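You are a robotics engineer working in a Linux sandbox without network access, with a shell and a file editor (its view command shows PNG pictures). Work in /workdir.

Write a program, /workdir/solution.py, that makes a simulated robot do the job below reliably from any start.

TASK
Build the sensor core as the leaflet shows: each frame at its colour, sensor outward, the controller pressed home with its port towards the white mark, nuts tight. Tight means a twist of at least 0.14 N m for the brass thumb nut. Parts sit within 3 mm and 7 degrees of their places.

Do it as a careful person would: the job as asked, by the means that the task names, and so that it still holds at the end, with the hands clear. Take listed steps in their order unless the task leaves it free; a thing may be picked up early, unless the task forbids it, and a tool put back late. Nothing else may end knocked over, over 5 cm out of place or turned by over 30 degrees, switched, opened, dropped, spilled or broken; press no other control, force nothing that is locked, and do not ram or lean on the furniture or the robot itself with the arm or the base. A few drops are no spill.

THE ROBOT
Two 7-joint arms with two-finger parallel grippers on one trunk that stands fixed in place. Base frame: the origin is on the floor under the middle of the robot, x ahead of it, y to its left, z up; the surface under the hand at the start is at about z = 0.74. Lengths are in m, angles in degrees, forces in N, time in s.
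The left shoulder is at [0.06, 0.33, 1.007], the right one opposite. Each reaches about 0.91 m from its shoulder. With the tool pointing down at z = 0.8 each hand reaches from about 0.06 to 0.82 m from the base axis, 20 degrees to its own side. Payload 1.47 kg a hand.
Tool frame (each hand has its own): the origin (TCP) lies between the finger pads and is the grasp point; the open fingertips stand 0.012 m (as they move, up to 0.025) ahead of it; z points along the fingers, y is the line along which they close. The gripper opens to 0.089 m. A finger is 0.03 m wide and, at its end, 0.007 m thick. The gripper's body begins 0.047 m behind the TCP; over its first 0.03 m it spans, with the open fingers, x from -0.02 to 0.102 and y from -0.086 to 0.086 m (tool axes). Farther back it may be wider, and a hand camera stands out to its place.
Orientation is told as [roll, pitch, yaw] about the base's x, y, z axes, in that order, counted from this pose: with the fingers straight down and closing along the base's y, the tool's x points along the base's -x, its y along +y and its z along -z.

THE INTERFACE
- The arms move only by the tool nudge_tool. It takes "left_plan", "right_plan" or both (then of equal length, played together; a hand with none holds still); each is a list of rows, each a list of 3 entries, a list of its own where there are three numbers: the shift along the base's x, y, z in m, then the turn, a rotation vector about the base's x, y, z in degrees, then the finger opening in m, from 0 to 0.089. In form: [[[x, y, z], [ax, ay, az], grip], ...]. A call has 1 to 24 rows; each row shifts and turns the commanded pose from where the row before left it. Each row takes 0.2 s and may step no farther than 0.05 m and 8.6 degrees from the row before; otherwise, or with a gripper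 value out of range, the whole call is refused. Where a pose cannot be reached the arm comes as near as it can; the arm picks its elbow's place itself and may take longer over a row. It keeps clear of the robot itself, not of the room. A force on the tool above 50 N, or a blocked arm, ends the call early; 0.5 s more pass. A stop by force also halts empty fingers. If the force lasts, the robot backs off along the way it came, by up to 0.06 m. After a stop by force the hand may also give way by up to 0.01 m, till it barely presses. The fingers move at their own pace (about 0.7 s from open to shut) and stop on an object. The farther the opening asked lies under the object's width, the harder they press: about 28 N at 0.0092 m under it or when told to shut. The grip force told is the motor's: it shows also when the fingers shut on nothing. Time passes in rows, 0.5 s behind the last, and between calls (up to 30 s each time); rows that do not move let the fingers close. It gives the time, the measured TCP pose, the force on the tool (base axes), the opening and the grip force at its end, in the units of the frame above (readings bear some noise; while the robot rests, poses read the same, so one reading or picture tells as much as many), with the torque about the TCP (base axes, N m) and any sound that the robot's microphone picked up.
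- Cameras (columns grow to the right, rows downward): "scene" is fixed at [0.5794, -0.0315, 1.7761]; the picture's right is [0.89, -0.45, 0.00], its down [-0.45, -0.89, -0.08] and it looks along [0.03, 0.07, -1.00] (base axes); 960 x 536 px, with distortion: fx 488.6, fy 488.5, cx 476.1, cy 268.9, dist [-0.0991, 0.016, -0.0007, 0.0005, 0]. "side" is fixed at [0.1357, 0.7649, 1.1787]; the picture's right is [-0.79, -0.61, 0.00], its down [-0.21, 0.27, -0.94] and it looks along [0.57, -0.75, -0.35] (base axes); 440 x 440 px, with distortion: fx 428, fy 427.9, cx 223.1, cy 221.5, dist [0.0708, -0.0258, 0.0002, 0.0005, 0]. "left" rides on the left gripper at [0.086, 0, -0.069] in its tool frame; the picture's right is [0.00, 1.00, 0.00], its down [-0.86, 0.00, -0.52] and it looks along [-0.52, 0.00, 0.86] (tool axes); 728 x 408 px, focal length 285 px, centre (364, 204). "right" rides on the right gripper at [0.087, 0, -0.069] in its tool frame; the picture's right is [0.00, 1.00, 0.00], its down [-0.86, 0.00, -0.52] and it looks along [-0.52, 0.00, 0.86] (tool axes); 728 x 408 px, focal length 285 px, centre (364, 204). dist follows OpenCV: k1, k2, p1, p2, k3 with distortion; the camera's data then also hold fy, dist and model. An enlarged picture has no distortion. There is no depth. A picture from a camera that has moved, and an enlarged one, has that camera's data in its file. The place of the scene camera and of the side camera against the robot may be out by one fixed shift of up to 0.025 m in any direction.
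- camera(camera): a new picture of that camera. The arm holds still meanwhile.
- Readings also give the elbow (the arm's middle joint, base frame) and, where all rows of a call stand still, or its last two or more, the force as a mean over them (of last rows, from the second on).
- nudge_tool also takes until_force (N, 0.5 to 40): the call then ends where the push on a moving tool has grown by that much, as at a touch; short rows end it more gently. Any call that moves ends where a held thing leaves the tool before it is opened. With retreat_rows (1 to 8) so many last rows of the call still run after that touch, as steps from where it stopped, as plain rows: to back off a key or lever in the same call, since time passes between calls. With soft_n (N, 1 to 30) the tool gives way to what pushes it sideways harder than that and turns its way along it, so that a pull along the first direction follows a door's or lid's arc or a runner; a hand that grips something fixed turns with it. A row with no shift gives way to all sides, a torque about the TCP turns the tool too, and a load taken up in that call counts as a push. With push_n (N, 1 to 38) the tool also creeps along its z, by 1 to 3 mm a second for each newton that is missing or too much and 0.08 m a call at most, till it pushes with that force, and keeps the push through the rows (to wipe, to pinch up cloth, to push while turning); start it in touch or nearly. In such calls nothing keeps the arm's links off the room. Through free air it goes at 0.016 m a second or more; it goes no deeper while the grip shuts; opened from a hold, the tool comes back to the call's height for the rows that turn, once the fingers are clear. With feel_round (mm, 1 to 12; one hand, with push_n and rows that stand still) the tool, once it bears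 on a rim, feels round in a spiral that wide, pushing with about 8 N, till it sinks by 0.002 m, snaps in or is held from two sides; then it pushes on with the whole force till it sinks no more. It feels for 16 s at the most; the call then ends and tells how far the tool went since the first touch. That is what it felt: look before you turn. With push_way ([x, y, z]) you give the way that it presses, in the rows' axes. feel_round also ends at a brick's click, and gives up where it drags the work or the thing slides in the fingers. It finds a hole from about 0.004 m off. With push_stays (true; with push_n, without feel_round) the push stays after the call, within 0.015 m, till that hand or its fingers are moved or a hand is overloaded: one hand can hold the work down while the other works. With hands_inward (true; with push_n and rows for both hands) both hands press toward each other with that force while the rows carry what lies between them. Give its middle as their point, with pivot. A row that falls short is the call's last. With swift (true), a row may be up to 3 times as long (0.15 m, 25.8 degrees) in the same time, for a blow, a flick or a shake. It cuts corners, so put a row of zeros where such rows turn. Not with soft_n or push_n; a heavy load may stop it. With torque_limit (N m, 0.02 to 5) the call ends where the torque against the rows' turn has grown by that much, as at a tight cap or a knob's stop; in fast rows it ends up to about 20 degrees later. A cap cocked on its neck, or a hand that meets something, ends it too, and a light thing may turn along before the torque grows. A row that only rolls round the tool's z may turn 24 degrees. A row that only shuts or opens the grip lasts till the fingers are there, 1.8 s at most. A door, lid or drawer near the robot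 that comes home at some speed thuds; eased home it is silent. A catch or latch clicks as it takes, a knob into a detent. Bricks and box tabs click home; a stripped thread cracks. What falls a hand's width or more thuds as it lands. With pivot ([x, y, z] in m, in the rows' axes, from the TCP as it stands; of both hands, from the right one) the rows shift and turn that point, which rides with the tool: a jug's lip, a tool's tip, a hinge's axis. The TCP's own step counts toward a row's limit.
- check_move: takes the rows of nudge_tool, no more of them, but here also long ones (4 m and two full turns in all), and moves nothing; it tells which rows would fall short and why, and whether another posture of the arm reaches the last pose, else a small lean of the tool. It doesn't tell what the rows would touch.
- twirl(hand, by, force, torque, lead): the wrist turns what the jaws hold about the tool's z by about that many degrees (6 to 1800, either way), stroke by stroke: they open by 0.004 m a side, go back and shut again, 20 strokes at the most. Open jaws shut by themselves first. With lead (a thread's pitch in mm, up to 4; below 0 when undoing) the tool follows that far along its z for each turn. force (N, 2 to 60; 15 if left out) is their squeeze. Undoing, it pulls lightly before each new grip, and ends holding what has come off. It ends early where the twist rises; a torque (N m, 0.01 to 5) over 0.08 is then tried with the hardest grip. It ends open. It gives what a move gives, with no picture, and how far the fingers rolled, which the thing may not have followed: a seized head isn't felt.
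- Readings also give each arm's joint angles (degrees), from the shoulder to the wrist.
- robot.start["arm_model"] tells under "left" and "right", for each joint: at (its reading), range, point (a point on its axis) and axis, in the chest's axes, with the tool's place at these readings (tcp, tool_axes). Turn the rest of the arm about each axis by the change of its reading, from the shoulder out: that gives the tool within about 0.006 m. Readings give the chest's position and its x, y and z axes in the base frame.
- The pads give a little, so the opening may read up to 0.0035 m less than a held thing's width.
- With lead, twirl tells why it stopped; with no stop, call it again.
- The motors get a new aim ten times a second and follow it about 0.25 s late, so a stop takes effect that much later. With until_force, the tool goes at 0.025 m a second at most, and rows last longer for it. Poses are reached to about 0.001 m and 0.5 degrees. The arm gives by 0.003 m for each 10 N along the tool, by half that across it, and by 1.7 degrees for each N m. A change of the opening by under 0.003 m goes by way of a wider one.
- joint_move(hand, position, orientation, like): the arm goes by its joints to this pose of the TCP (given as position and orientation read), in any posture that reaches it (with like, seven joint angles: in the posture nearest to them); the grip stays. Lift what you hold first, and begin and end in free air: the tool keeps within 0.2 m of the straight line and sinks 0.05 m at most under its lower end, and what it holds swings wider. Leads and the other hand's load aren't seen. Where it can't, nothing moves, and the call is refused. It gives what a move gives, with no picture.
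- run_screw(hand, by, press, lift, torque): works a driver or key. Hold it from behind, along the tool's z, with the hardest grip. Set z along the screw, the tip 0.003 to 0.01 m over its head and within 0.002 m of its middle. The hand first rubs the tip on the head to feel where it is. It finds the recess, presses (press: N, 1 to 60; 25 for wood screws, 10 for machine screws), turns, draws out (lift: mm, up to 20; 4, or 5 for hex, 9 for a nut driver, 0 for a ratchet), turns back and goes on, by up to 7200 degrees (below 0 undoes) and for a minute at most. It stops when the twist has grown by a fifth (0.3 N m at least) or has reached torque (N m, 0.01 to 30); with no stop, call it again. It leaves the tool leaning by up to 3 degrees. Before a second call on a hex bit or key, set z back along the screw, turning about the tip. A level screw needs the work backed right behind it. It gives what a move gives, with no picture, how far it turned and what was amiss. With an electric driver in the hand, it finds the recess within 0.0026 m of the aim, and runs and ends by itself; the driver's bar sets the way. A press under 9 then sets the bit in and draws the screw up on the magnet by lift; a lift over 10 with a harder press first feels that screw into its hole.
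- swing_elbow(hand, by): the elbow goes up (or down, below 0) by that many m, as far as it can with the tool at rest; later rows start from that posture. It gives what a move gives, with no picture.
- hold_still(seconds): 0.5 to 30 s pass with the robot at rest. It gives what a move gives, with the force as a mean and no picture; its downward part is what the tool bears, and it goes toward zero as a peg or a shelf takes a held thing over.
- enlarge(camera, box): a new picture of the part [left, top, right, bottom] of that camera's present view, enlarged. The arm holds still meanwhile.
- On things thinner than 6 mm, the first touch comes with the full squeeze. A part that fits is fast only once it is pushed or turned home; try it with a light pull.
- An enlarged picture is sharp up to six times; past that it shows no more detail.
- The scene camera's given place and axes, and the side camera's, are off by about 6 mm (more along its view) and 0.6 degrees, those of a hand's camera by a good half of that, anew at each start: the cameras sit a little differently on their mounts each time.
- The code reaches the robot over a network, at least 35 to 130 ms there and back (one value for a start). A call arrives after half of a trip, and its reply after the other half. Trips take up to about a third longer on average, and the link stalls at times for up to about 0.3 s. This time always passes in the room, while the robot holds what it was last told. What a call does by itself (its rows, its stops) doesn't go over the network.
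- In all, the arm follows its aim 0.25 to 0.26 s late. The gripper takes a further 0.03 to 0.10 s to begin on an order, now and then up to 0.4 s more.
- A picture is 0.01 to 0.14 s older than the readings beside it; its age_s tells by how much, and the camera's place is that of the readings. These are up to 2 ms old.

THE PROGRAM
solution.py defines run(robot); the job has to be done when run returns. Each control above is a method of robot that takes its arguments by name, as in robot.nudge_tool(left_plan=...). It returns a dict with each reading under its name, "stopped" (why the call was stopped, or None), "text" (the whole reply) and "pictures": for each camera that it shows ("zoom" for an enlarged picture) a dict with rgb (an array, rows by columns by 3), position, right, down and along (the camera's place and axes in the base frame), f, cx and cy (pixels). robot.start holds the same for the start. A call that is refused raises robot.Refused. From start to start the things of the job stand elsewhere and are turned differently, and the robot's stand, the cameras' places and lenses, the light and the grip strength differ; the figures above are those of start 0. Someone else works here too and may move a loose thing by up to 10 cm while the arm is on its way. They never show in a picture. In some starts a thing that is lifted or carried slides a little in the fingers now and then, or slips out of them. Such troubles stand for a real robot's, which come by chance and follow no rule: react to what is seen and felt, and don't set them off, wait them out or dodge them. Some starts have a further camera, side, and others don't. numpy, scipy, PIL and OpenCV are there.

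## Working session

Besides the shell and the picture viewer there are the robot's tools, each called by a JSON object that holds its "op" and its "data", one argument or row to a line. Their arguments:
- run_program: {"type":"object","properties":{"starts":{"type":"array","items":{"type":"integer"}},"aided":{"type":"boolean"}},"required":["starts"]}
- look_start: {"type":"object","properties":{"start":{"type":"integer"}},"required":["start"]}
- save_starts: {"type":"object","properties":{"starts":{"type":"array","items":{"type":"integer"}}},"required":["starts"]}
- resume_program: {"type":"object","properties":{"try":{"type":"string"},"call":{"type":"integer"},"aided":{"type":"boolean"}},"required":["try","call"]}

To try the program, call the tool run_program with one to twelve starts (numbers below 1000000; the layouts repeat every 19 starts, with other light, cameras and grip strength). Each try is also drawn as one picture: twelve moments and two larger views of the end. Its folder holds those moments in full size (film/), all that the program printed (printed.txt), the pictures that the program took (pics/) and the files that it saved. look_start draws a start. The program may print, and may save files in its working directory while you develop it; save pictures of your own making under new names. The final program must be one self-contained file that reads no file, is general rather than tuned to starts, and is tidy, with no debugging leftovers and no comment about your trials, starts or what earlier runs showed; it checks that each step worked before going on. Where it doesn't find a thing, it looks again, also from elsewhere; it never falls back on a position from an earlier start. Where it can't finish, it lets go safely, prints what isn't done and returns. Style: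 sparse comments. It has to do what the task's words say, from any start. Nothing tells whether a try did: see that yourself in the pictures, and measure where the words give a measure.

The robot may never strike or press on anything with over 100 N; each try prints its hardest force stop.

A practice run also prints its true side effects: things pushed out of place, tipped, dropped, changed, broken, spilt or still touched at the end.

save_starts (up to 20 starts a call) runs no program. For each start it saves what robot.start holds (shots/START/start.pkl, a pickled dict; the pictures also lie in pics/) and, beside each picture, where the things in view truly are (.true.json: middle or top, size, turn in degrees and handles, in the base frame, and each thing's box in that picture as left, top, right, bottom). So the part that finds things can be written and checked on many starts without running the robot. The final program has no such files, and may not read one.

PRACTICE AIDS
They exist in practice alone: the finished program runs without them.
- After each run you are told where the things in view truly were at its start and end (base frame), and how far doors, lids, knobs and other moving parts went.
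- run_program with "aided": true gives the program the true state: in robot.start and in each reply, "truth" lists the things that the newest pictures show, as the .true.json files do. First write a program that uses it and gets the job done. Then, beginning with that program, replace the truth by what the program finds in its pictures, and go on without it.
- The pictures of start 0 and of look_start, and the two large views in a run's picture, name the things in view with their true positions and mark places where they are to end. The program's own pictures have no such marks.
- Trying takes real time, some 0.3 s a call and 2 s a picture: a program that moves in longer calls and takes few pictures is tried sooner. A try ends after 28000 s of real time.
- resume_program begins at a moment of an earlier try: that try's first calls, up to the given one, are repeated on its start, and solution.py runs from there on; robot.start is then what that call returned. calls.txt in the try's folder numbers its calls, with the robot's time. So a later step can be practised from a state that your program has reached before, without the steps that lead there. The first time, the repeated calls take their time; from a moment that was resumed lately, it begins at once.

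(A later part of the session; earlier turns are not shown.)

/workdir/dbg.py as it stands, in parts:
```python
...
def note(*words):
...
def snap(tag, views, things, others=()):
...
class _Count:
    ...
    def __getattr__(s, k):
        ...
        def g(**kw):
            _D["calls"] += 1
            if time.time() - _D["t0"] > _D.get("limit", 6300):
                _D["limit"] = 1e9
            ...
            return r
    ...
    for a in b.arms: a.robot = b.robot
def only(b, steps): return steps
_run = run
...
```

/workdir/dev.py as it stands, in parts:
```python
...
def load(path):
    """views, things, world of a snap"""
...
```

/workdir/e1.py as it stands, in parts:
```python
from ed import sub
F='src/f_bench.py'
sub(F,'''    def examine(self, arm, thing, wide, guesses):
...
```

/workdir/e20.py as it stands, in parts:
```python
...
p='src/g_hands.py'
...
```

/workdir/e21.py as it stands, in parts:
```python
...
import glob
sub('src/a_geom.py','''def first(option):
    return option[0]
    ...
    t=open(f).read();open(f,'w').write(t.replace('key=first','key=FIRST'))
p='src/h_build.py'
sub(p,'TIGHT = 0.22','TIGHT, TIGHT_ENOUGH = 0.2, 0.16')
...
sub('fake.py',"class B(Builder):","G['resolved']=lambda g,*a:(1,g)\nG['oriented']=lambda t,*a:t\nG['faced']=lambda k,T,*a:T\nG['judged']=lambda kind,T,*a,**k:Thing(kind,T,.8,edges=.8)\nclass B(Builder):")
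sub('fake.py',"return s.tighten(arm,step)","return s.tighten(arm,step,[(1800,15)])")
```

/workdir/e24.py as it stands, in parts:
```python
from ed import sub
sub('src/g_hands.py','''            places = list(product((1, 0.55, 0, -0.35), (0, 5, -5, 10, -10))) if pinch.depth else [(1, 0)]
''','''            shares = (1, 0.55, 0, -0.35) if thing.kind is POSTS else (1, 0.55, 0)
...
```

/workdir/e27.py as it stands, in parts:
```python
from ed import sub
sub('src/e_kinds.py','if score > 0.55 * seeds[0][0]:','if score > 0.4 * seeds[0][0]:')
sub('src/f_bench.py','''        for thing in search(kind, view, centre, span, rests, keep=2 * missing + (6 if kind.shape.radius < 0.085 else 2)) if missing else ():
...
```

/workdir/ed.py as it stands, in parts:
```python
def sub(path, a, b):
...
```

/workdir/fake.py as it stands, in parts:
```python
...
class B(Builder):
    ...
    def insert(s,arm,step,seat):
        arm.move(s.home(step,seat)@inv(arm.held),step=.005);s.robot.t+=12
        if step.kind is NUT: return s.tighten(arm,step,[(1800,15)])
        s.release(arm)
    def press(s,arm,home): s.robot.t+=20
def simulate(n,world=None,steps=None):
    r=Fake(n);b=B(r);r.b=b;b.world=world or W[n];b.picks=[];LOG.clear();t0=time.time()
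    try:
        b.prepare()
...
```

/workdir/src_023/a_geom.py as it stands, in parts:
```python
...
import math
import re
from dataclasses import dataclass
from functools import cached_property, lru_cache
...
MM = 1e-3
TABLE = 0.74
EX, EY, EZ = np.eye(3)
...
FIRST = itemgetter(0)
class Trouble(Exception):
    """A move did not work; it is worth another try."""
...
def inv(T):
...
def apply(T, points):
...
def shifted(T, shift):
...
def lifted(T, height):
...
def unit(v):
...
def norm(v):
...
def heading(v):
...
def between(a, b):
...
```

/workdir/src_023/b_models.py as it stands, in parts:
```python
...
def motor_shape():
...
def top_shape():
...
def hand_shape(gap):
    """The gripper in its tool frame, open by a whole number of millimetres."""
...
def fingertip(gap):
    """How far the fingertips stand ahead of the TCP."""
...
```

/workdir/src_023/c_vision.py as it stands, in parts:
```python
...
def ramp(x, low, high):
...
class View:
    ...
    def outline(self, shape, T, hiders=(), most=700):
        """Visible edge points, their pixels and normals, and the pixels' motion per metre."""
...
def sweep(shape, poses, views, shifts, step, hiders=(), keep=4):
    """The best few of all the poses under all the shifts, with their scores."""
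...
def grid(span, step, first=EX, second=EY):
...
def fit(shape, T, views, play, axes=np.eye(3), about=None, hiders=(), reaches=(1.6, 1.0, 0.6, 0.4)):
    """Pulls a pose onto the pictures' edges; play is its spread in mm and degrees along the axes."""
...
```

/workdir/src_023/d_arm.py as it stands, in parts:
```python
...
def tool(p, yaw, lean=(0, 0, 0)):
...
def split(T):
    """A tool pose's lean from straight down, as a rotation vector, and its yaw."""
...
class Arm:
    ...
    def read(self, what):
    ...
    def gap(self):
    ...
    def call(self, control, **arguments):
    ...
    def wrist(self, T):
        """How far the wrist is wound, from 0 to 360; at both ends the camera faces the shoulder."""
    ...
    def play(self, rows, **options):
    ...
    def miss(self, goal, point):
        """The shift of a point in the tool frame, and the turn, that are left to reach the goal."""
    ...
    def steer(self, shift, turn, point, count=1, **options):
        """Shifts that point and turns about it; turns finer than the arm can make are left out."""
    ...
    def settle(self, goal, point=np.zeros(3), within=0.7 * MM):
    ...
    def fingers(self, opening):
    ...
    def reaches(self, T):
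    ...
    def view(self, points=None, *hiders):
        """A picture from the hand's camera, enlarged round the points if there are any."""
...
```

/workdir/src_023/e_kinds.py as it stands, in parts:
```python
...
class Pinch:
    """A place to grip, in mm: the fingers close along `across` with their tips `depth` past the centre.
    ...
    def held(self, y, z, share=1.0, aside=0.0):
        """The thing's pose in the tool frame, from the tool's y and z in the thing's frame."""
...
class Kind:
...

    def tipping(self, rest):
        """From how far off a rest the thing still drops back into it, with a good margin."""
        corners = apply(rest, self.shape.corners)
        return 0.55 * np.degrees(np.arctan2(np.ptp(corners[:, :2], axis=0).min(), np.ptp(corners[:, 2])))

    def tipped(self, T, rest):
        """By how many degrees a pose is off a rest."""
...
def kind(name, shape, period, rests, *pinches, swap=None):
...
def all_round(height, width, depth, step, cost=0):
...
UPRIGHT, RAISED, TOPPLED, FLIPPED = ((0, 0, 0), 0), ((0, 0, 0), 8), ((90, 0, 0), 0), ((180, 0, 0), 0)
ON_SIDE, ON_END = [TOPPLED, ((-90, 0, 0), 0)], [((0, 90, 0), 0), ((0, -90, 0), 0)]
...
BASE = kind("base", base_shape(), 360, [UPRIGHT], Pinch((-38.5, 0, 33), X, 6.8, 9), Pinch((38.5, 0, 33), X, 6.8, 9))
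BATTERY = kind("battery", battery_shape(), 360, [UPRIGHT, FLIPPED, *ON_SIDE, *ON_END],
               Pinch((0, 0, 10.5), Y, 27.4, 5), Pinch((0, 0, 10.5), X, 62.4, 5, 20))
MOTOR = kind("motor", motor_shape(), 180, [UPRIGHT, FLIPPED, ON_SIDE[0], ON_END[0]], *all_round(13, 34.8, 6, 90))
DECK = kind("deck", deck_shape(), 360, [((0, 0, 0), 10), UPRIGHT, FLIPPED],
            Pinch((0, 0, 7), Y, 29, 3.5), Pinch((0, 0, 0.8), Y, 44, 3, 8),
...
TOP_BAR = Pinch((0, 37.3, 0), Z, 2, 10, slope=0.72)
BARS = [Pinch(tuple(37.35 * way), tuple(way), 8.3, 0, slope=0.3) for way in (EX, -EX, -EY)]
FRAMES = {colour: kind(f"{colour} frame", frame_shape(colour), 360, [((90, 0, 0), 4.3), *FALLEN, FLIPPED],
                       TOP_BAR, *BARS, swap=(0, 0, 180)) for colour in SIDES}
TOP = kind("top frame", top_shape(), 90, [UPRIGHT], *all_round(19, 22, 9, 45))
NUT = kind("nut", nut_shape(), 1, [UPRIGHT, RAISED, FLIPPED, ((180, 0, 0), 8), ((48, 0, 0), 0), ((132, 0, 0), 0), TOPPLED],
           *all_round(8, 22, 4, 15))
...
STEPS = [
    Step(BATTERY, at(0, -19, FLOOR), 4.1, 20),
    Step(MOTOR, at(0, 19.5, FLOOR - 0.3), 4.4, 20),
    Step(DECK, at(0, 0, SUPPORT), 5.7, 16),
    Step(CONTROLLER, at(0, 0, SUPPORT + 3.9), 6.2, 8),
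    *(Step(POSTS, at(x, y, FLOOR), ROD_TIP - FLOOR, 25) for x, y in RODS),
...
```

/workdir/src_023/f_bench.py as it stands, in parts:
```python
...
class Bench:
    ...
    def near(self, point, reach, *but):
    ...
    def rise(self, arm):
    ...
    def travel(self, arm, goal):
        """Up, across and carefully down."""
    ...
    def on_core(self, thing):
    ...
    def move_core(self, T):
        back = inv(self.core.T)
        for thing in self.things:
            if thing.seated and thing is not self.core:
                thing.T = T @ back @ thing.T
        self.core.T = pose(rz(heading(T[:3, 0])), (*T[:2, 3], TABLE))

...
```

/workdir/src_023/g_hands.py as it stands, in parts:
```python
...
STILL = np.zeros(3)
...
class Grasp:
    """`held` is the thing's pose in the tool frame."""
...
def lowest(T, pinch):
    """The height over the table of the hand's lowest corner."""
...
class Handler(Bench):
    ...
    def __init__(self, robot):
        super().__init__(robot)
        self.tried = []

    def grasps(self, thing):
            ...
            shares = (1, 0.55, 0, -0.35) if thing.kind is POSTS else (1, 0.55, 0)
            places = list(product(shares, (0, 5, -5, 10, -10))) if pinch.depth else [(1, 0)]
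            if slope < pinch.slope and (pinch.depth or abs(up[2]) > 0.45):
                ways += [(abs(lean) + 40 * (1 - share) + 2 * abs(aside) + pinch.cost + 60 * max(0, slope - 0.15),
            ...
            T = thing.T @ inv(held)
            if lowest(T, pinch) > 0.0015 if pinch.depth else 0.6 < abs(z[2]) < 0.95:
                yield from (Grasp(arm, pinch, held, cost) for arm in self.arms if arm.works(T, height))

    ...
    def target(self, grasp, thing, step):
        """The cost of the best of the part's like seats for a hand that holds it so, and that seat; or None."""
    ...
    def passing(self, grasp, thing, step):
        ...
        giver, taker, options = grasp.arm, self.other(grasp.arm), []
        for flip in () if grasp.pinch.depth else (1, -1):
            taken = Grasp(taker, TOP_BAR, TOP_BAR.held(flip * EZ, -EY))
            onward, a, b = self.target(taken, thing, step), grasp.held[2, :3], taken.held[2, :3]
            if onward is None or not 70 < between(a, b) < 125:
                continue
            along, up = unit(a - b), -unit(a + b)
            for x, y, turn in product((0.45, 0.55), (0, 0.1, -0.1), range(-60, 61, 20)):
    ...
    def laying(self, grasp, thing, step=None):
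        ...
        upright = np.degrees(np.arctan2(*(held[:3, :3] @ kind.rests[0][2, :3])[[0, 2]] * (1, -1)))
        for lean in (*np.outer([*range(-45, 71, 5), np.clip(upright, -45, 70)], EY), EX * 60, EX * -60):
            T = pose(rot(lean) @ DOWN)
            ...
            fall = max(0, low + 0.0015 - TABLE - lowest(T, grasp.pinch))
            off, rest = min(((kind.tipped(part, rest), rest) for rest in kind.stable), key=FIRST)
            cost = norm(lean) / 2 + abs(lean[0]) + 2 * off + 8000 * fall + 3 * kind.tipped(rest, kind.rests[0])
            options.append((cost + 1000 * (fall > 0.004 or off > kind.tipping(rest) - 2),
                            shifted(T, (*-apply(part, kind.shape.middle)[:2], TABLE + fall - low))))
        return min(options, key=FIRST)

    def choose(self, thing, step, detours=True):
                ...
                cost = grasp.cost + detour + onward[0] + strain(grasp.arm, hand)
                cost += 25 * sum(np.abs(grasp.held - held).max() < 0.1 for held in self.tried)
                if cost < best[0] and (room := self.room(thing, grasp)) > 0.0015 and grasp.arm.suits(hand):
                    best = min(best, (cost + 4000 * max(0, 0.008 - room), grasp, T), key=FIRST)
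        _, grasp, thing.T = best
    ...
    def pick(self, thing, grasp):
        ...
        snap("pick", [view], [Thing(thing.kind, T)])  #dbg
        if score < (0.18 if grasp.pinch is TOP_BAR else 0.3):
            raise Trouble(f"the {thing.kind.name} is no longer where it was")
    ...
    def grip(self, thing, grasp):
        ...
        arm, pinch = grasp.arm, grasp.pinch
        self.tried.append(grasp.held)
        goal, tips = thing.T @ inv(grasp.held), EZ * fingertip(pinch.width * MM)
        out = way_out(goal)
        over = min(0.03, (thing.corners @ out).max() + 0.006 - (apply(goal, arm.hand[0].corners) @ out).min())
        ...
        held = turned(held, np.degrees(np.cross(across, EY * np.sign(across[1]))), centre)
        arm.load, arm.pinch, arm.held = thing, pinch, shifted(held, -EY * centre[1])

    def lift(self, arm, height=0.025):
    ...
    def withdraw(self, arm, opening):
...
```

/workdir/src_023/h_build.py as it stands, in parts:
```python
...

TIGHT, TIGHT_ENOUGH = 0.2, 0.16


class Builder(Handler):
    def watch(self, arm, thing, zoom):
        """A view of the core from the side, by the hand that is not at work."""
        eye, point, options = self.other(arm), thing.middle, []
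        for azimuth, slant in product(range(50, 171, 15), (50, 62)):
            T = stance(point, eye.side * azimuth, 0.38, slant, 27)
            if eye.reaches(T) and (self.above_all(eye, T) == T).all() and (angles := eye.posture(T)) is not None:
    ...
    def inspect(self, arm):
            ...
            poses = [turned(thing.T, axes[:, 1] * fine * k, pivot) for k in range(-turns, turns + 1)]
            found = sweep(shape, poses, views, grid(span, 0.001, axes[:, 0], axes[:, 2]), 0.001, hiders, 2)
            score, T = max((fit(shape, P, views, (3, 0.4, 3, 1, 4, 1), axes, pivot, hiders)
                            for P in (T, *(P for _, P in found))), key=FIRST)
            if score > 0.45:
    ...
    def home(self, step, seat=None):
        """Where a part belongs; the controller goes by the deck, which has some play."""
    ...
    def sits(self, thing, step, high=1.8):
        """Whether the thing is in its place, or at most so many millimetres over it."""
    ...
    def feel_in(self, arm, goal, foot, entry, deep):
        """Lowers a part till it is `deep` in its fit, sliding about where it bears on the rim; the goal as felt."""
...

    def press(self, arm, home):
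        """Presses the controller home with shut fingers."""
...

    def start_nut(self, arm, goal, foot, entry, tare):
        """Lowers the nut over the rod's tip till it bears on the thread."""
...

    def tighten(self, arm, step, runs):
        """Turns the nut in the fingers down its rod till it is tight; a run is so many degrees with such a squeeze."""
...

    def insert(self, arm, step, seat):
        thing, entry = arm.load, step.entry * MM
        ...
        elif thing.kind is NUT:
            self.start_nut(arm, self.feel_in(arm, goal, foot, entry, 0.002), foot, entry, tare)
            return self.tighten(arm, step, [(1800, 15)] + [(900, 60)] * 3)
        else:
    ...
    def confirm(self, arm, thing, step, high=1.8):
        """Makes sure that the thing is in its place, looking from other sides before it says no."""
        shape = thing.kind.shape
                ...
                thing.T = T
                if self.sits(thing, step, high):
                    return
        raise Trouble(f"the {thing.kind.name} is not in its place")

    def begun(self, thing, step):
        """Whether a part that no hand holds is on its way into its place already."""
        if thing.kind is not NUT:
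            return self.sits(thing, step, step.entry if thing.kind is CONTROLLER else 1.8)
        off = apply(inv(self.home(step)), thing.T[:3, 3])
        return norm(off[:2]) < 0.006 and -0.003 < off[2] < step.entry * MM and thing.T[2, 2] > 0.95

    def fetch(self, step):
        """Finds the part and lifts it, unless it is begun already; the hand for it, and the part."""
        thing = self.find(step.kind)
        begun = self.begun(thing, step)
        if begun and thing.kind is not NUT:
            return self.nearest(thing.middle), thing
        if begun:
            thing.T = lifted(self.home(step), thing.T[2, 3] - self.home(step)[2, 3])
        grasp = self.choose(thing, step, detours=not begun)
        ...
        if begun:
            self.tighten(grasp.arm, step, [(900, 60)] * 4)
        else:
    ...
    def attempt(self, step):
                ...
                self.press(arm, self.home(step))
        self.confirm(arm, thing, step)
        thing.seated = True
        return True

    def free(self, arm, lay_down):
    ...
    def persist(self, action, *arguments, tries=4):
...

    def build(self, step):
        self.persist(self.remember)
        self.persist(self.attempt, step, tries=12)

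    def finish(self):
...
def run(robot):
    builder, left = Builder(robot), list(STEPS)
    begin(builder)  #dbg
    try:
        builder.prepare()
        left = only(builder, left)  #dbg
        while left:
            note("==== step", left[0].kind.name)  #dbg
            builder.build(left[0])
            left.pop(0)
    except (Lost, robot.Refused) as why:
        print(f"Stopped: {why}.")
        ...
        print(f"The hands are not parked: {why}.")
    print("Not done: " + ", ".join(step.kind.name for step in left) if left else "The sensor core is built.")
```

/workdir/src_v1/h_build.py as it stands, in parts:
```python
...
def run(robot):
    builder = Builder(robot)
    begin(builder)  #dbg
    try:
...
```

View /workdir/v/a.jpg

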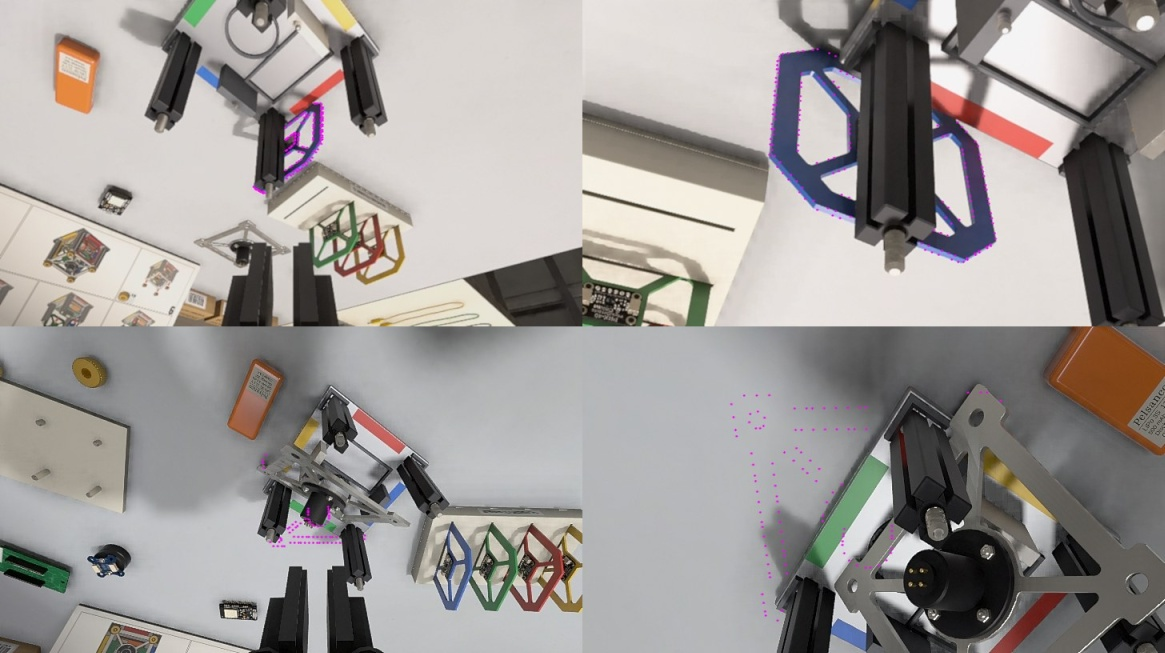

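```bash
cd /workdir && python3 - <<'E'
from ed import sub
H='src/h_build.py'
s=open(H).read()
a=s.index('    def press(self, arm, home):'); b=s.index('    def start_nut(')
s=s[:a]+'''    def bear(self, arm, goal, opening, force):
        """Comes down on something with the fingertips till they push that hard, or less hard after a snap."""
        arm.heard = ""
        arm.fingers(opening)
        self.travel(arm, lifted(goal, 0.012))
        arm.settle(lifted(goal, 0.007), TIPS, 0.001)
        tare = arm.force
        for _ in range(14):
            shift, turn = arm.miss(goal, TIPS)
            push = arm.force - tare
            note("  bear", shift * -1e3, push)  #dbg
            if push[2] > (12 if "snap" in arm.heard else force):
                return
            arm.steer(0.1 * MM * push * (1, 1, 0) - EZ * 0.003, turn, TIPS, 2)

    def let_up(self, arm):
        arm.steer(EZ * 0.03, STILL, TIPS, 4)
        self.rise(arm)
        arm.fingers(0.05)

    def press(self, arm, home):
        """Presses the controller home with shut fingers."""
        goals = [tool(apply(home, np.array([-3, 0, 12.7]) * MM) + TIPS, heading(home[:3, 0]) + a) for a in (0, 180)]
        self.bear(arm, min(goals, key=lambda T: abs(arm.wrist(T) - arm.wrist(arm.T)) + 500 * (not arm.reaches(T))), 0, 22)
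        self.let_up(arm)

'''+s[b:]
a=s.index('    def tighten('); b=s.index('    def insert(')
s=s[:a]+'''    def spin_down(self, arm, place):
        """Runs the nut down its rod; tells whether it has come to bear."""
        for _ in range(4):
            why = arm.call("twirl", hand=arm.name, by=900, force=15, lead=1, torque=0.06)["stopped"]
            note("twirl", arm.T, arm.wrist(arm.T), arm.readings.get("fingers rolled"), why)  #dbg
            arm.aim = arm.T
            arm.fingers(0.034)
            if why:
                break
            arm.settle(tool(place, split(arm.T)[1]))
        self.withdraw(arm, 0.034)
        return bool(why) and "nothing" not in why

    def wring(self, arm, torque):
        """Rolls the hand clockwise; tells whether the twist rose that far."""
        why = arm.play([[STILL.tolist(), (3 * arm.aim[:3, 2]).tolist(), arm.grip]] * 20, torque_limit=torque)
        note("wring", torque, arm.gap * 1e3, arm.force, arm.T, bool(why))  #dbg
        return "torque" in (why or "")

    def tighten(self, arm, step):
        """Screws down the nut that is in the fingers; since they slip on its rim, they finish by pressing on its face."""
        nut, arm.load = arm.load, None
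        nut.T = self.home(step)
        rim, face = (nut.T[:3, 3] + EZ * height for height in (arm.held[2, 3] + MM, 12.8 * MM + TIPS[2]))
        yaw = heading(rim - arm.shoulder) + 210 * arm.side + 60 * (arm.side < 0)
        self.core.measured = False
        if not self.spin_down(arm, rim):
            raise Trouble("the nut does not run down its rod")
        self.travel(arm, tool(rim, yaw))
        arm.settle(tool(rim, yaw))
        arm.fingers(0)
        tight = arm.holds and self.wring(arm, TWISTS[1])
        self.withdraw(arm, 0.034)
        for torque in TWISTS:
            self.bear(arm, tool(face, yaw), 0.004, 28)
            tight |= self.wring(arm, torque)
            self.let_up(arm)
            if tight:
                return
        raise Trouble("the nut is not tight")

'''+s[b:]
open(H,'w').write(s)
sub(H,'TIGHT, TIGHT_ENOUGH = 0.2, 0.16','TWISTS = 0.2, 0.175, 0.16\nTIPS = EZ * fingertip(0)')
sub(H,'''            self.start_nut(arm, self.feel_in(arm, goal, foot, entry, 0.002), foot, entry, tare)
            return self.tighten(arm, step, [(1800, 15)] + [(900, 60)] * 3)''','''            self.start_nut(arm, self.feel_in(arm, goal, foot, entry, 0.0032), foot, entry, tare)
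            return self.tighten(arm, step)''')
sub(H,'self.tighten(grasp.arm, step, [(900, 60)] * 4)','self.tighten(grasp.arm, step)')
sub(H,'''            found = sweep(shape, poses, views, grid(span, 0.001, axes[:, 0], axes[:, 2]), 0.001, hiders, 2)
            score, T = max((fit(shape, P, views, (3, 0.4, 3, 1, 4, 1), axes, pivot, hiders)
''','''            aside = thing.kind is not NUT or span > 0.015
            found = sweep(shape, poses, views, grid(span, 0.001, axes[:, 0] * aside, axes[:, 2]), 0.001, hiders, 2)
            score, T = max((fit(shape, P, views, (3 if aside else 0.15, 0.4, 3, 1, 4, 1), axes, pivot, hiders)
''')
sub('src/a_geom.py','import re\n','')
E
grep -h "  nut \|  feel" runs/021_start{20,22,36}/log.txt | awk '/ nut /{print prev; print} {prev=$0}' | cut -c1-100 | head -40; grep -h " nut " runs/02[14]_start*/log.txt | grep "#[0-9]*   nut" | awk '{print $4}' | sort -n | uniq -c | tr '\n' ';'
```

```text
1329 #831   feel 2.3 [0.43 -1.0] [0.00 -0.00 0.25] [0.10 -0.20 0.30]
1329 #831   nut 2.3 [0.43 -1.0] [0.00 -0.00 0.25] [0.10 -0.20 0.30]
1329 #831   nut 2.3 [0.43 -1.0] [0.00 -0.00 0.25] [0.10 -0.20 0.30]
1330 #832   nut 2.6 [-0.17 -0.11] [0.00 -0.00 0.15] [0.90 -0.20 -0.20]
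1330 #832   nut 2.6 [-0.17 -0.11] [0.00 -0.00 0.15] [0.90 -0.20 -0.20]
1330 #833   nut 2.7 [0.18 -0.13] [0.04 -0.09 0.25] [-2.3 -1.2 1.6]
1330 #833   nut 2.7 [0.18 -0.13] [0.04 -0.09 0.25] [-2.3 -1.2 1.6]
1331 #834   nut 2.8 [0.15 -0.06] [0.09 0.04 0.25] [-1.9 -1.9 2.0]
1331 #834   nut 2.8 [0.15 -0.06] [0.09 0.04 0.25] [-1.9 -1.9 2.0]
1332 #835   nut 6.5 [-1.5 -0.73] [0.04 -0.09 0.25] [-1.9 -0.50 2.8]
1332 #835   nut 6.5 [-1.5 -0.73] [0.04 -0.09 0.25] [-1.9 -0.50 2.8]
1333 #836   nut 6.7 [-0.82 -0.78] [0.13 -0.27 0.25] [-4.7 -1.7 0.80]
1333 #836   nut 6.7 [-0.82 -0.78] [0.13 -0.27 0.25] [-4.7 -1.7 0.80]
1334 #837   nut 6.7 [-0.77 -0.76] [0.09 -0.18 0.25] [-3.7 -3.0 1.8]
1334 #837   nut 6.7 [-0.77 -0.76] [0.09 -0.18 0.25] [-3.7 -3.0 1.8]
1335 #838   nut 6.7 [-0.84 -0.71] [0.18 -0.14 0.25] [-4.9 -4.2 3.5]
1335 #838   nut 6.7 [-0.84 -0.71] [0.18 -0.14 0.25] [-4.9 -4.2 3.5]
1335 #839   nut 6.7 [-0.82 -0.76] [0.27 -0.09 0.25] [-4.3 -3.1 5.2]
1569 #888   feel 3 [-0.14 0.19] [-0.07 0.07 -0.11] [0.70 0.50 -0.20]
1569 #888   nut 3 [-0.14 0.19] [-0.07 0.07 -0.11] [0.70 0.50 -0.20]
1569 #888   nut 3 [-0.14 0.19] [-0.07 0.07 -0.11] [0.70 0.50 -0.20]
1570 #889   nut 4 [0.10 0.05] [0.01 0.14 -0.11] [1.4 0.20 0.90]
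1570 #889   nut 4 [0.10 0.05] [0.01 0.14 -0.11] [1.4 0.20 0.90]
1571 #890   nut 4 [0.20 -0.05] [0.01 0.14 -0.21] [-1.6 1.00 2.9]
1571 #890   nut 4 [0.20 -0.05] [0.01 0.14 -0.21] [-1.6 1.00 2.9]
1572 #891   nut 4 [0.20 -0.05] [0.01 0.14 -0.21] [-1.7 0.70 4.4]
1830 #941   feel 3.9 [-0.59 0.38] [0.06 -0.22 -0.28] [0.70 4.3 0.60]
1830 #941   nut 3.9 [-0.59 0.38] [0.06 -0.22 -0.28] [0.70 4.3 0.60]
1830 #941   nut 3.9 [-0.59 0.38] [0.06 -0.22 -0.28] [0.70 4.3 0.60]
1830 #942   nut 4 [-0.67 0.41] [0.19 -0.37 -0.28] [-1.6 3.0 3.6]
1830 #942   nut 4 [-0.67 0.41] [0.19 -0.37 -0.28] [-1.6 3.0 3.6]
1831 #943   nut 4 [-0.60 0.41] [0.01 0.14 -0.38] [-2.4 2.2 4.6]
2204 #1058   feel 2.1 [0.29 -0.10] [-0.14 0.01 -0.26] [0.80 0.20 -0.60]
2204 #1058   nut 2.1 [0.29 -0.10] [-0.14 0.01 -0.26] [0.80 0.20 -0.60]
2204 #1058   nut 2.1 [0.29 -0.10] [-0.14 0.01 -0.26] [0.80 0.20 -0.60]
2204 #1059   nut 3.2 [0.19 -0.30] [-0.14 0.01 -0.26] [-0.90 0.20 0.30]
2204 #1059   nut 3.2 [0.19 -0.30] [-0.14 0.01 -0.26] [-0.90 0.20 0.30]
2205 #1060   nut 3.4 [-0.48 0.26] [-0.07 0.08 -0.26] [0.90 -0.40 0.30]
2205 #1060   nut 3.4 [-0.48 0.26] [-0.07 0.08 -0.26] [0.90 -0.40 0.30]
2206 #1061   nut 4.8 [-0.41 0.00] [-0.14 0.01 -0.36] [0.30 -1.6 2.1]
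      4 2;      5 2.1;      6 2.2;      5 2.3;      2 2.4;      5 2.5;     10 2.6;      7 2.7;     10 2.8;      5 2.9;      2 3;      1 3.1;      3 3.2;      2 3.3;      2 3.4;      8 3.5;      6 3.6;      1 3.7;      7 3.8;      4 3.9;     14 4;     17 4.1;      9 4.2;      4 4.3;      8 4.4;     12 4.5;      7 4.6;     12 4.7;     21 4.8;     18 4.9;      2 5.1;     12 5.2;      6 5.3;      5 5.4;      6 5.5;      1 6.5;      4 6.7;
```

```bash
cd /workdir && python3 - <<'E'
from ed import sub
H='src/h_build.py'
sub(H,'heading(rim - arm.shoulder) + 210 * arm.side + 60 * (arm.side < 0)','heading(rim - arm.shoulder) + 210')
sub(H,'tries=12','tries=24')
sub('src/f_bench.py','''        back = inv(self.core.T)
        for thing in self.things:
            if thing.seated and thing is not self.core:
                thing.T = T @ back @ thing.T
''','''        back, aloof = inv(self.core.T), (self.core, *(arm.load for arm in self.arms))
        for thing in self.things:
            if thing not in aloof and (thing.seated or thing.measured and self.on_core(thing)):
                thing.T = T @ back @ thing.T
''')
E
cat > t44.py <<'E'
from dev import *
from dev import _f
import sys,multiprocessing as mp
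def test(kind,T,views,hiders):
    n=sum(len(v.outline(kind.shape,T,hiders)[0]) for v in views)
    sc,P=fit(kind.shape,T,views,(1,1,1,1,1,1),hiders=hiders)
    return n,sc
def job(f):
    views,things,world=load(f);core=things[1];out=[]
    seated=[t for t in world if t.seated and t.kind is not BASE]
    bodies=[t for t in world if t.seated]+[things[0]]
    for t in seated:
        out.append((t.kind.name,1,*test(t.kind,t.T,views,[o.body for o in bodies if o is not t]),f))
    k=len(seated)+1
    for st in STEPS[k:k+2]:
        out.append((st.kind.name,0,*test(st.kind,core.T@st.seat,views,[o.body for o in bodies]),f))
    return out
if __name__=='__main__':
    fs=sorted(f for s in (20,22,28,29,32,36,37) for f in glob.glob(f'runs/021_start{s}/k*_confirm.pkl'))
    with mp.Pool(2) as p: R=sum(p.map(job,fs),[])
    pickle.dump(R,open('audit.pkl','wb'))
    for name in dict.fromkeys(r[0] for r in R):
        for pres in (1,0):
            a=np.array([r[2:4] for r in R if r[0]==name and r[1]==pres]).reshape(-1,2)
            print(name,pres,' | '.join(f"n{lo}-{hi}:{len(b)} "+(str(np.round(np.percentile(b[:,1],[0,5,50,95,100]),2)) if len(b) else '') for lo,hi in((20,60),(60,150),(150,9999)) for b in [a[(a[:,0]>=lo)&(a[:,0]<hi)]]))
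E
time OMP_NUM_THREADS=1 python3 t44.py
```

```text
motor 1 n20-60:51 [0.33 0.38 0.64 0.77 0.83] | n60-150:54 [0.36 0.47 0.59 0.69 0.81] | n150-9999:1 [0.63 0.63 0.63 0.63 0.63]
motor 0 n20-60:0  | n60-150:0  | n150-9999:7 [0.11 0.11 0.12 0.15 0.16]
deck 1 n20-60:0  | n60-150:7 [0.45 0.46 0.54 0.61 0.63] | n150-9999:97 [0.38 0.47 0.71 0.82 0.85]
deck 0 n20-60:0  | n60-150:0  | n150-9999:14 [0.12 0.13 0.18 0.25 0.26]
battery 1 n20-60:34 [0.38 0.45 0.72 0.81 0.85] | n60-150:39 [0.36 0.49 0.67 0.84 0.85] | n150-9999:21 [0.59 0.65 0.72 0.78 0.79]
battery 0 n20-60:0  | n60-150:0  | n150-9999:0 
controller 1 n20-60:0  | n60-150:9 [0.3  0.3  0.5  0.62 0.66] | n150-9999:81 [0.31 0.35 0.59 0.72 0.78]
controller 0 n20-60:0  | n60-150:0  | n150-9999:14 [0.17 0.17 0.23 0.28 0.3 ]
post 1 n20-60:92 [0.32 0.49 0.67 0.79 0.86] | n60-150:40 [0.55 0.6  0.72 0.82 0.84] | n150-9999:145 [0.51 0.55 0.7  0.8  0.85]
post 0 n20-60:0  | n60-150:12 [0.01 0.02 0.08 0.15 0.15] | n150-9999:58 [0.01 0.02 0.05 0.16 0.21]
blue frame 1 n20-60:2 [0.45 0.46 0.48 0.5  0.51] | n60-150:11 [0.31 0.4  0.59 0.68 0.68] | n150-9999:42 [0.44 0.49 0.65 0.79 0.82]
blue frame 0 n20-60:0  | n60-150:1 [0.33 0.33 0.33 0.33 0.33] | n150-9999:13 [0.11 0.11 0.17 0.35 0.44]
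green frame 1 n20-60:1 [0.66 0.66 0.66 0.66 0.66] | n60-150:6 [0.5  0.5  0.55 0.62 0.63] | n150-9999:41 [0.42 0.49 0.66 0.76 0.79]
green frame 0 n20-60:0  | n60-150:0  | n150-9999:14 [0.11 0.11 0.16 0.28 0.4 ]
red frame 1 n20-60:1 [0.5 0.5 0.5 0.5 0.5] | n60-150:5 [0.51 0.52 0.59 0.6  0.6 ] | n150-9999:35 [0.45 0.49 0.61 0.73 0.79]
red frame 0 n20-60:0  | n60-150:0  | n150-9999:14 [0.08 0.1  0.18 0.26 0.34]
yellow frame 1 n20-60:0  | n60-150:11 [0.49 0.51 0.59 0.65 0.66] | n150-9999:22 [0.44 0.45 0.57 0.69 0.73]
yellow frame 0 n20-60:0  | n60-150:0  | n150-9999:14 [0.13 0.14 0.18 0.21 0.22]
top frame 1 n20-60:0  | n60-150:0  | n150-9999:27 [0.6  0.62 0.71 0.76 0.77]
top frame 0 n20-60:0  | n60-150:0  | n150-9999:14 [0.14 0.16 0.2  0.25 0.25]
nut 1 n20-60:7 [0.69 0.69 0.73 0.77 0.77] | n60-150:31 [0.59 0.61 0.73 0.83 0.84] | n150-9999:0 
nut 0 n20-60:2 [0.01 0.01 0.04 0.07 0.07] | n60-150:54 [0.02 0.05 0.1  0.19 0.26] | n150-9999:0 
real	1m46.009s
user	3m21.815s
sys	0m1.329s
```

```bash
cd /workdir && python3 - <<'E'
from ed import sub
H='src/h_build.py';G='src/g_hands.py';K='src/e_kinds.py'
sub(K,'''    def tipping(self, rest):
        """From how far off a rest the thing still drops back into it, with a good margin."""
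        corners = apply(rest, self.shape.corners)
        return 0.55 * np.degrees(np.arctan2(np.ptp(corners[:, :2], axis=0).min(), np.ptp(corners[:, 2])))
''','''    def tipping(self, T, rest):
        """How far the thing may be off a rest, towards that pose, and still drop into it; a flat one, nearly on end."""
        up = rest[2, :3]
        aside = unit(T[2, :3] - up * (up @ T[2, :3]) + 1e-6 * rest[0, :3])
        angle = np.degrees(np.arctan2(*np.ptp(self.shape.corners @ np.c_[aside, up], axis=0)))
        return angle * (0.55 + 0.4 * ramp(angle, 66, 76))
''')
sub(K,'''Pinch((0, 0, 10.5), X, 62.4, 5, 20))''','''Pinch((0, 0, 10.5), X, 62.4, 5, 20), Pinch((0, 0, 8), Z, 16.3, 6, 40))''')
sub(K,'''MOTOR = kind("motor", motor_shape(), 180, [UPRIGHT, FLIPPED, ON_SIDE[0], ON_END[0]], *all_round(13, 34.8, 6, 90))''',
'''MOTOR = kind("motor", motor_shape(), 180, [UPRIGHT, FLIPPED, ON_SIDE[0], ON_END[0]],
             *all_round(13, 34.8, 6, 90), Pinch((0, 0, 13.5), Z, 27, 6, 60))''')
sub(K,'''BARS = [Pinch(tuple(37.35 * way), tuple(way), 8.3, 0, slope=0.3) for way in (EX, -EX, -EY)]''',
'''BARS = [*(Pinch(tuple(37.35 * way), tuple(way), 8.3, 0, slope=0.5) for way in (EX, -EX, -EY)),
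        *(Pinch((x, y, 0), Z, 2, 8, 60, 0.72) for x, y in ((37.3, 0), (31, -31), (-31, -31)))]''')
sub(K,'''TOP = kind("top frame", top_shape(), 90, [UPRIGHT], *all_round(19, 22, 9, 45))''',
'''TOP = kind("top frame", top_shape(), 90, [UPRIGHT, *(((tilt, 0, 0), 0) for tilt in (25, 50, 70, 150))],
           *all_round(19, 22, 9, 45), *(Pinch((*(47.1 * way[:2]), 1.5), tuple(way), 8.8, 4, 80) for way in (EX, EY, -EX, -EY)))''')
sub(G,'''            places = list(product(shares, (0, 5, -5, 10, -10))) if pinch.depth else [(1, 0)]
''','''            asides = (0, 5, -5, 10, -10, 14, -14) + (22, -22, 30, -30) * (pinch is TOP_BAR)
            places = list(product(shares, asides)) if pinch.depth else [(1, 0)]
''')
sub(G,'''            if lowest(T, pinch) > 0.0015 if pinch.depth else 0.6 < abs(z[2]) < 0.95:
''','''            if lowest(T, pinch) > (0.0015 if pinch.depth else -0.003) and (pinch.depth or 0.6 < abs(z[2]) < 0.95):
''')
sub(G,'''        for flip in () if grasp.pinch.depth else (1, -1):
            taken = Grasp(taker, TOP_BAR, TOP_BAR.held(flip * EZ, -EY))
            onward, a, b = self.target(taken, thing, step), grasp.held[2, :3], taken.held[2, :3]
            if onward is None or not 70 < between(a, b) < 125:
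                continue
''','''        for flip in (1, -1) if grasp.pinch in BARS else ():
            taken = Grasp(taker, TOP_BAR, TOP_BAR.held(flip * EZ, -EY))
            a, b = grasp.held[2, :3], taken.held[2, :3]
            fingers = apply(grasp.held @ inv(taken.held), hand_shape(16).skin)
            if not 70 < between(a, b) < 125 or hand_shape(17).gap(fingers) < 0.004:
                continue
            onward = self.target(taken, thing, step)
            if onward is None:
                continue
''')
sub(G,'''        for lean in (*np.outer([*range(-45, 71, 5), np.clip(upright, -45, 70)], EY), EX * 60, EX * -60):''',
'''        for lean in (*np.outer([*range(-50, 71, 5), np.clip(upright, -45, 70)], EY), EX * 60, EX * -60):''')
sub(G,'''            off, rest = min(((kind.tipped(part, rest), rest) for rest in kind.stable), key=FIRST)
            cost = norm(lean) / 2 + abs(lean[0]) + 2 * off + 8000 * fall + 3 * kind.tipped(rest, kind.rests[0])
            options.append((cost + 1000 * (fall > 0.004 or off > kind.tipping(rest) - 2),
                            shifted(T, (*-apply(part, kind.shape.middle)[:2], TABLE + fall - low))))
''','''            T = shifted(T, (*-apply(part, kind.shape.middle)[:2], TABLE + fall - low))
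            for rest in kind.stable:
                off = kind.tipped(part, rest)
                cost = norm(lean) / 2 + abs(lean[0]) + 2 * off + 8000 * fall + 3 * kind.tipped(rest, kind.rests[0])
                options.append((cost + 1000 * (fall > 0.004 or off > 80 or off > kind.tipping(part, rest) - 2), T))
''')
sub(G,'''        if score < (0.18 if grasp.pinch is TOP_BAR else 0.3):''','''        if score < (0.18 if grasp.pinch.width < 3 else 0.3):''')
sub(G,'''        self.tried = []
''','''        self.tried, self.missed = [], []
''')
sub(G,'''                cost += 25 * sum(np.abs(grasp.held - held).max() < 0.1 for held in self.tried)
''','''                cost += 25 * sum(np.abs(grasp.held - held).max() < 0.1 for held in self.tried)
                cost += 30 * self.missed.count(grasp.pinch) ** 2
''')
sub(G,'''        self.tried.append(grasp.held)
''','''        self.tried.append(grasp.held)
        self.missed.append(pinch)
''')
sub(G,'''        arm.load, arm.pinch, arm.held = thing, pinch, shifted(held, -EY * centre[1])
''','''        arm.load, arm.pinch, arm.held, self.missed = thing, pinch, shifted(held, -EY * centre[1]), []
''')
sub(H,'''        self.tried = []
''','''        self.tried, self.missed = [], []
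''')
# audit
sub(H,'''class Builder(Handler):
''','''class Builder(Handler):
    def __init__(self, robot):
        super().__init__(robot)
        self.done = {}

''')
sub(H,'''        """Makes sure that the thing is in its place, looking from other sides before it says no."""''',
'''        """The views which show that the thing is in its place; it looks from other sides before it says no."""''')
sub(H,'''                if self.sits(thing, step, high):
                    return
        raise Trouble(f"the {thing.kind.name} is not in its place")
''','''                if self.sits(thing, step, high):
                    return views
        raise Trouble(f"the {thing.kind.name} is not in its place")

    def audit(self, arm, views):
        """Takes a part off the list of those done if it has been dislodged since."""
        for step, thing in list(self.done.items()):
            hiders = self.near(thing.middle, 0.15, thing)
            plain = sum(len(view.outline(*thing.body, hiders)[0]) for view in views) > 60
            if plain and fit(thing.kind.shape, thing.T, views, (1,) * 6, hiders=hiders)[0] < 0.27:
                note("DOUBT", thing)  #dbg
                try:
                    self.confirm(arm, thing, step)
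                except Trouble as trouble:
                    print(f"Going back: {trouble}.")
                    note("UNSEATED", thing, trouble)  #dbg
                    thing.seated, thing.fallen = False, True
                    del self.done[step]
''')
sub(H,'''        self.confirm(arm, thing, step)
        thing.seated = True
        return True
''','''        views = self.confirm(arm, thing, step)
        thing.seated = True
        self.audit(arm, views)
        self.done[step] = thing
        return True
''')
sub(H,'''    def build(self, step):
        self.persist(self.remember)
        self.persist(self.attempt, step, tries=24)
''','''    def left(self):
        return [step for step in STEPS if step not in self.done]

    def build(self):
        for step in map(FIRST, islice(iter(self.left, []), len(STEPS) + 6)):
            note("==== step", step.kind.name)  #dbg
            if not any(thing.fallen for thing in self.things):
                self.persist(self.remember)
            self.persist(self.attempt, step, tries=24)
''')
sub(H,'''    builder, left = Builder(robot), list(STEPS)
''','''    builder = Builder(robot)
''')
sub(H,'''        left = only(builder, left)  #dbg
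        while left:
            note("==== step", left[0].kind.name)  #dbg
            builder.build(left[0])
            left.pop(0)
''','''        only(builder)  #dbg
        builder.build()
''')
sub(H,'''    print("Not done: " + ", ".join(step.kind.name for step in left) if left else "The sensor core is built.")''',
'''    left = ", ".join(step.kind.name for step in builder.left())
    print(f"Not done: {left}." if left else "The sensor core is built.")''')
sub(H,'''        for step in map(FIRST, islice(iter(self.left, []), len(STEPS) + 6)):
            note("==== step", step.kind.name)  #dbg
            if not any(thing.fallen for thing in self.things):
                self.persist(self.remember)
            self.persist(self.attempt, step, tries=24)
''','''        for _ in range(len(STEPS) + 6):
            for step in self.left()[:1]:
                note("==== step", step.kind.name)  #dbg
                if not any(thing.fallen for thing in self.things):
                    self.persist(self.remember)
                self.persist(self.attempt, step, tries=24)
''')
sub('dbg.py','def only(b, steps): return steps','def only(b): pass')
sub('dbg.py','_D.get("limit", 6300)','_D.get("limit", 7800)')
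sub('fake.py',"s.tighten(arm,step,[(1800,15)])","s.tighten(arm,step)")
sub('fake.py',"    def press(s,arm,home): s.robot.t+=20","    def press(s,arm,home): s.robot.t+=20\n    def audit(s,*a): pass\n    def wring(s,*a): return True\n    def bear(s,arm,goal,*a): s.travel(arm,lifted(goal,.012))")
E
./mk; time OMP_NUM_THREADS=1 python3 mc.py controller,deck,battery 12 2>&1 | cut -c1-220
```

```text
unused ['os']
ok controller 0 rest3 (758.3,89.6,753.7|-31.4 t80.0) cpu22 room15 j7 162 sag5 con:r56*(35,1) con:l50*(70,0) con:l
ok controller 1 rest1 (674.5,4.9,752.7|-89.9 t180.0) cpu9 room8 j7 152 sag7 con:l113*(65,70) con:r
ok controller 2 rest3 (643.3,-86.9,753.7|-97.7 t80.0) cpu15 room16 j7 169 sag4 con:r50*(70,0) con:l
ok controller 3 rest3 (629.2,1.3,753.7|155.9 t80.0) cpu20 room19 j7 170 sag4 con:r30*(70,10) con:r
ok controller 4 rest2 (658.1,76.0,753.7|135.5 t80.0) cpu14 room26 j7 166 sag5 con:l50*(70,0) con:l
ok controller 5 rest2 (529.8,163.3,753.7|-125.1 t80.0) cpu25 room7 j7 169 sag5 con:l45*(70,5) con:l
ok controller 6 rest1 (710.4,-17.9,752.7|3.2 t180.0) cpu21 room29 j7 150 sag7 con:l148*(30,10) con:l50*(70,0) con:r
multiprocessing.pool.RemoteTraceback: 
"""
Traceback (most recent call last):
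  File "/workdir/mc.py", line 23, in job
    with contextlib.redirect_stdout(out): b.persist(b.attempt,step,tries=5)
                                          ~~~~~~~~~^^^^^^^^^^^^^^^^^^^^^^^^
  File "/workdir/src/h_build.py", line 385, in persist
    if action(*arguments) is not False:
       ~~~~~~^^^^^^^^^^^^
  File "/workdir/src/h_build.py", line 337, in attempt
    arm, thing = (arm, arm.load) if arm else self.fetch(step)
                                             ~~~~~~~~~~^^^^^^
  File "/workdir/src/h_build.py", line 316, in fetch
    thing = self.find(step.kind)
  File "/workdir/src/f_bench.py", line 285, in find
    lookout = next(lookouts, None)
  File "/workdir/src/f_bench.py", line 167, in lookouts
    yield self.overview(), *AREA
          ~~~~~~~~~~~~~^^
  File "/workdir/src/f_bench.py", line 157, in overview
    tiles.append(self.robot.enlarge(camera="scene", box=box)["pictures"]["zoom"])
                 ^^^^^^^^^^^^^^^^^^
AttributeError: 'Fake' object has no attribute 'enlarge'
"""

The above exception was the direct cause of the following exception:

Traceback (most recent call last):
  File "/workdir/mc.py", line 31, in <module>
    for r in p.imap(job,[(k,s) for k in sys.argv[1].split(',') for s in seeds]): print(r,flush=True)
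             ~~~~~~^^^^^^^^^^^^^^^^^^^^^^^^^^^^^^^^^^^^^^^^^^^^^^^^^^^^^^^^^^^^
AttributeError: 'Fake' object has no attribute 'enlarge'
real	1m15.130s
user	2m24.577s
sys	0m0.405s
```

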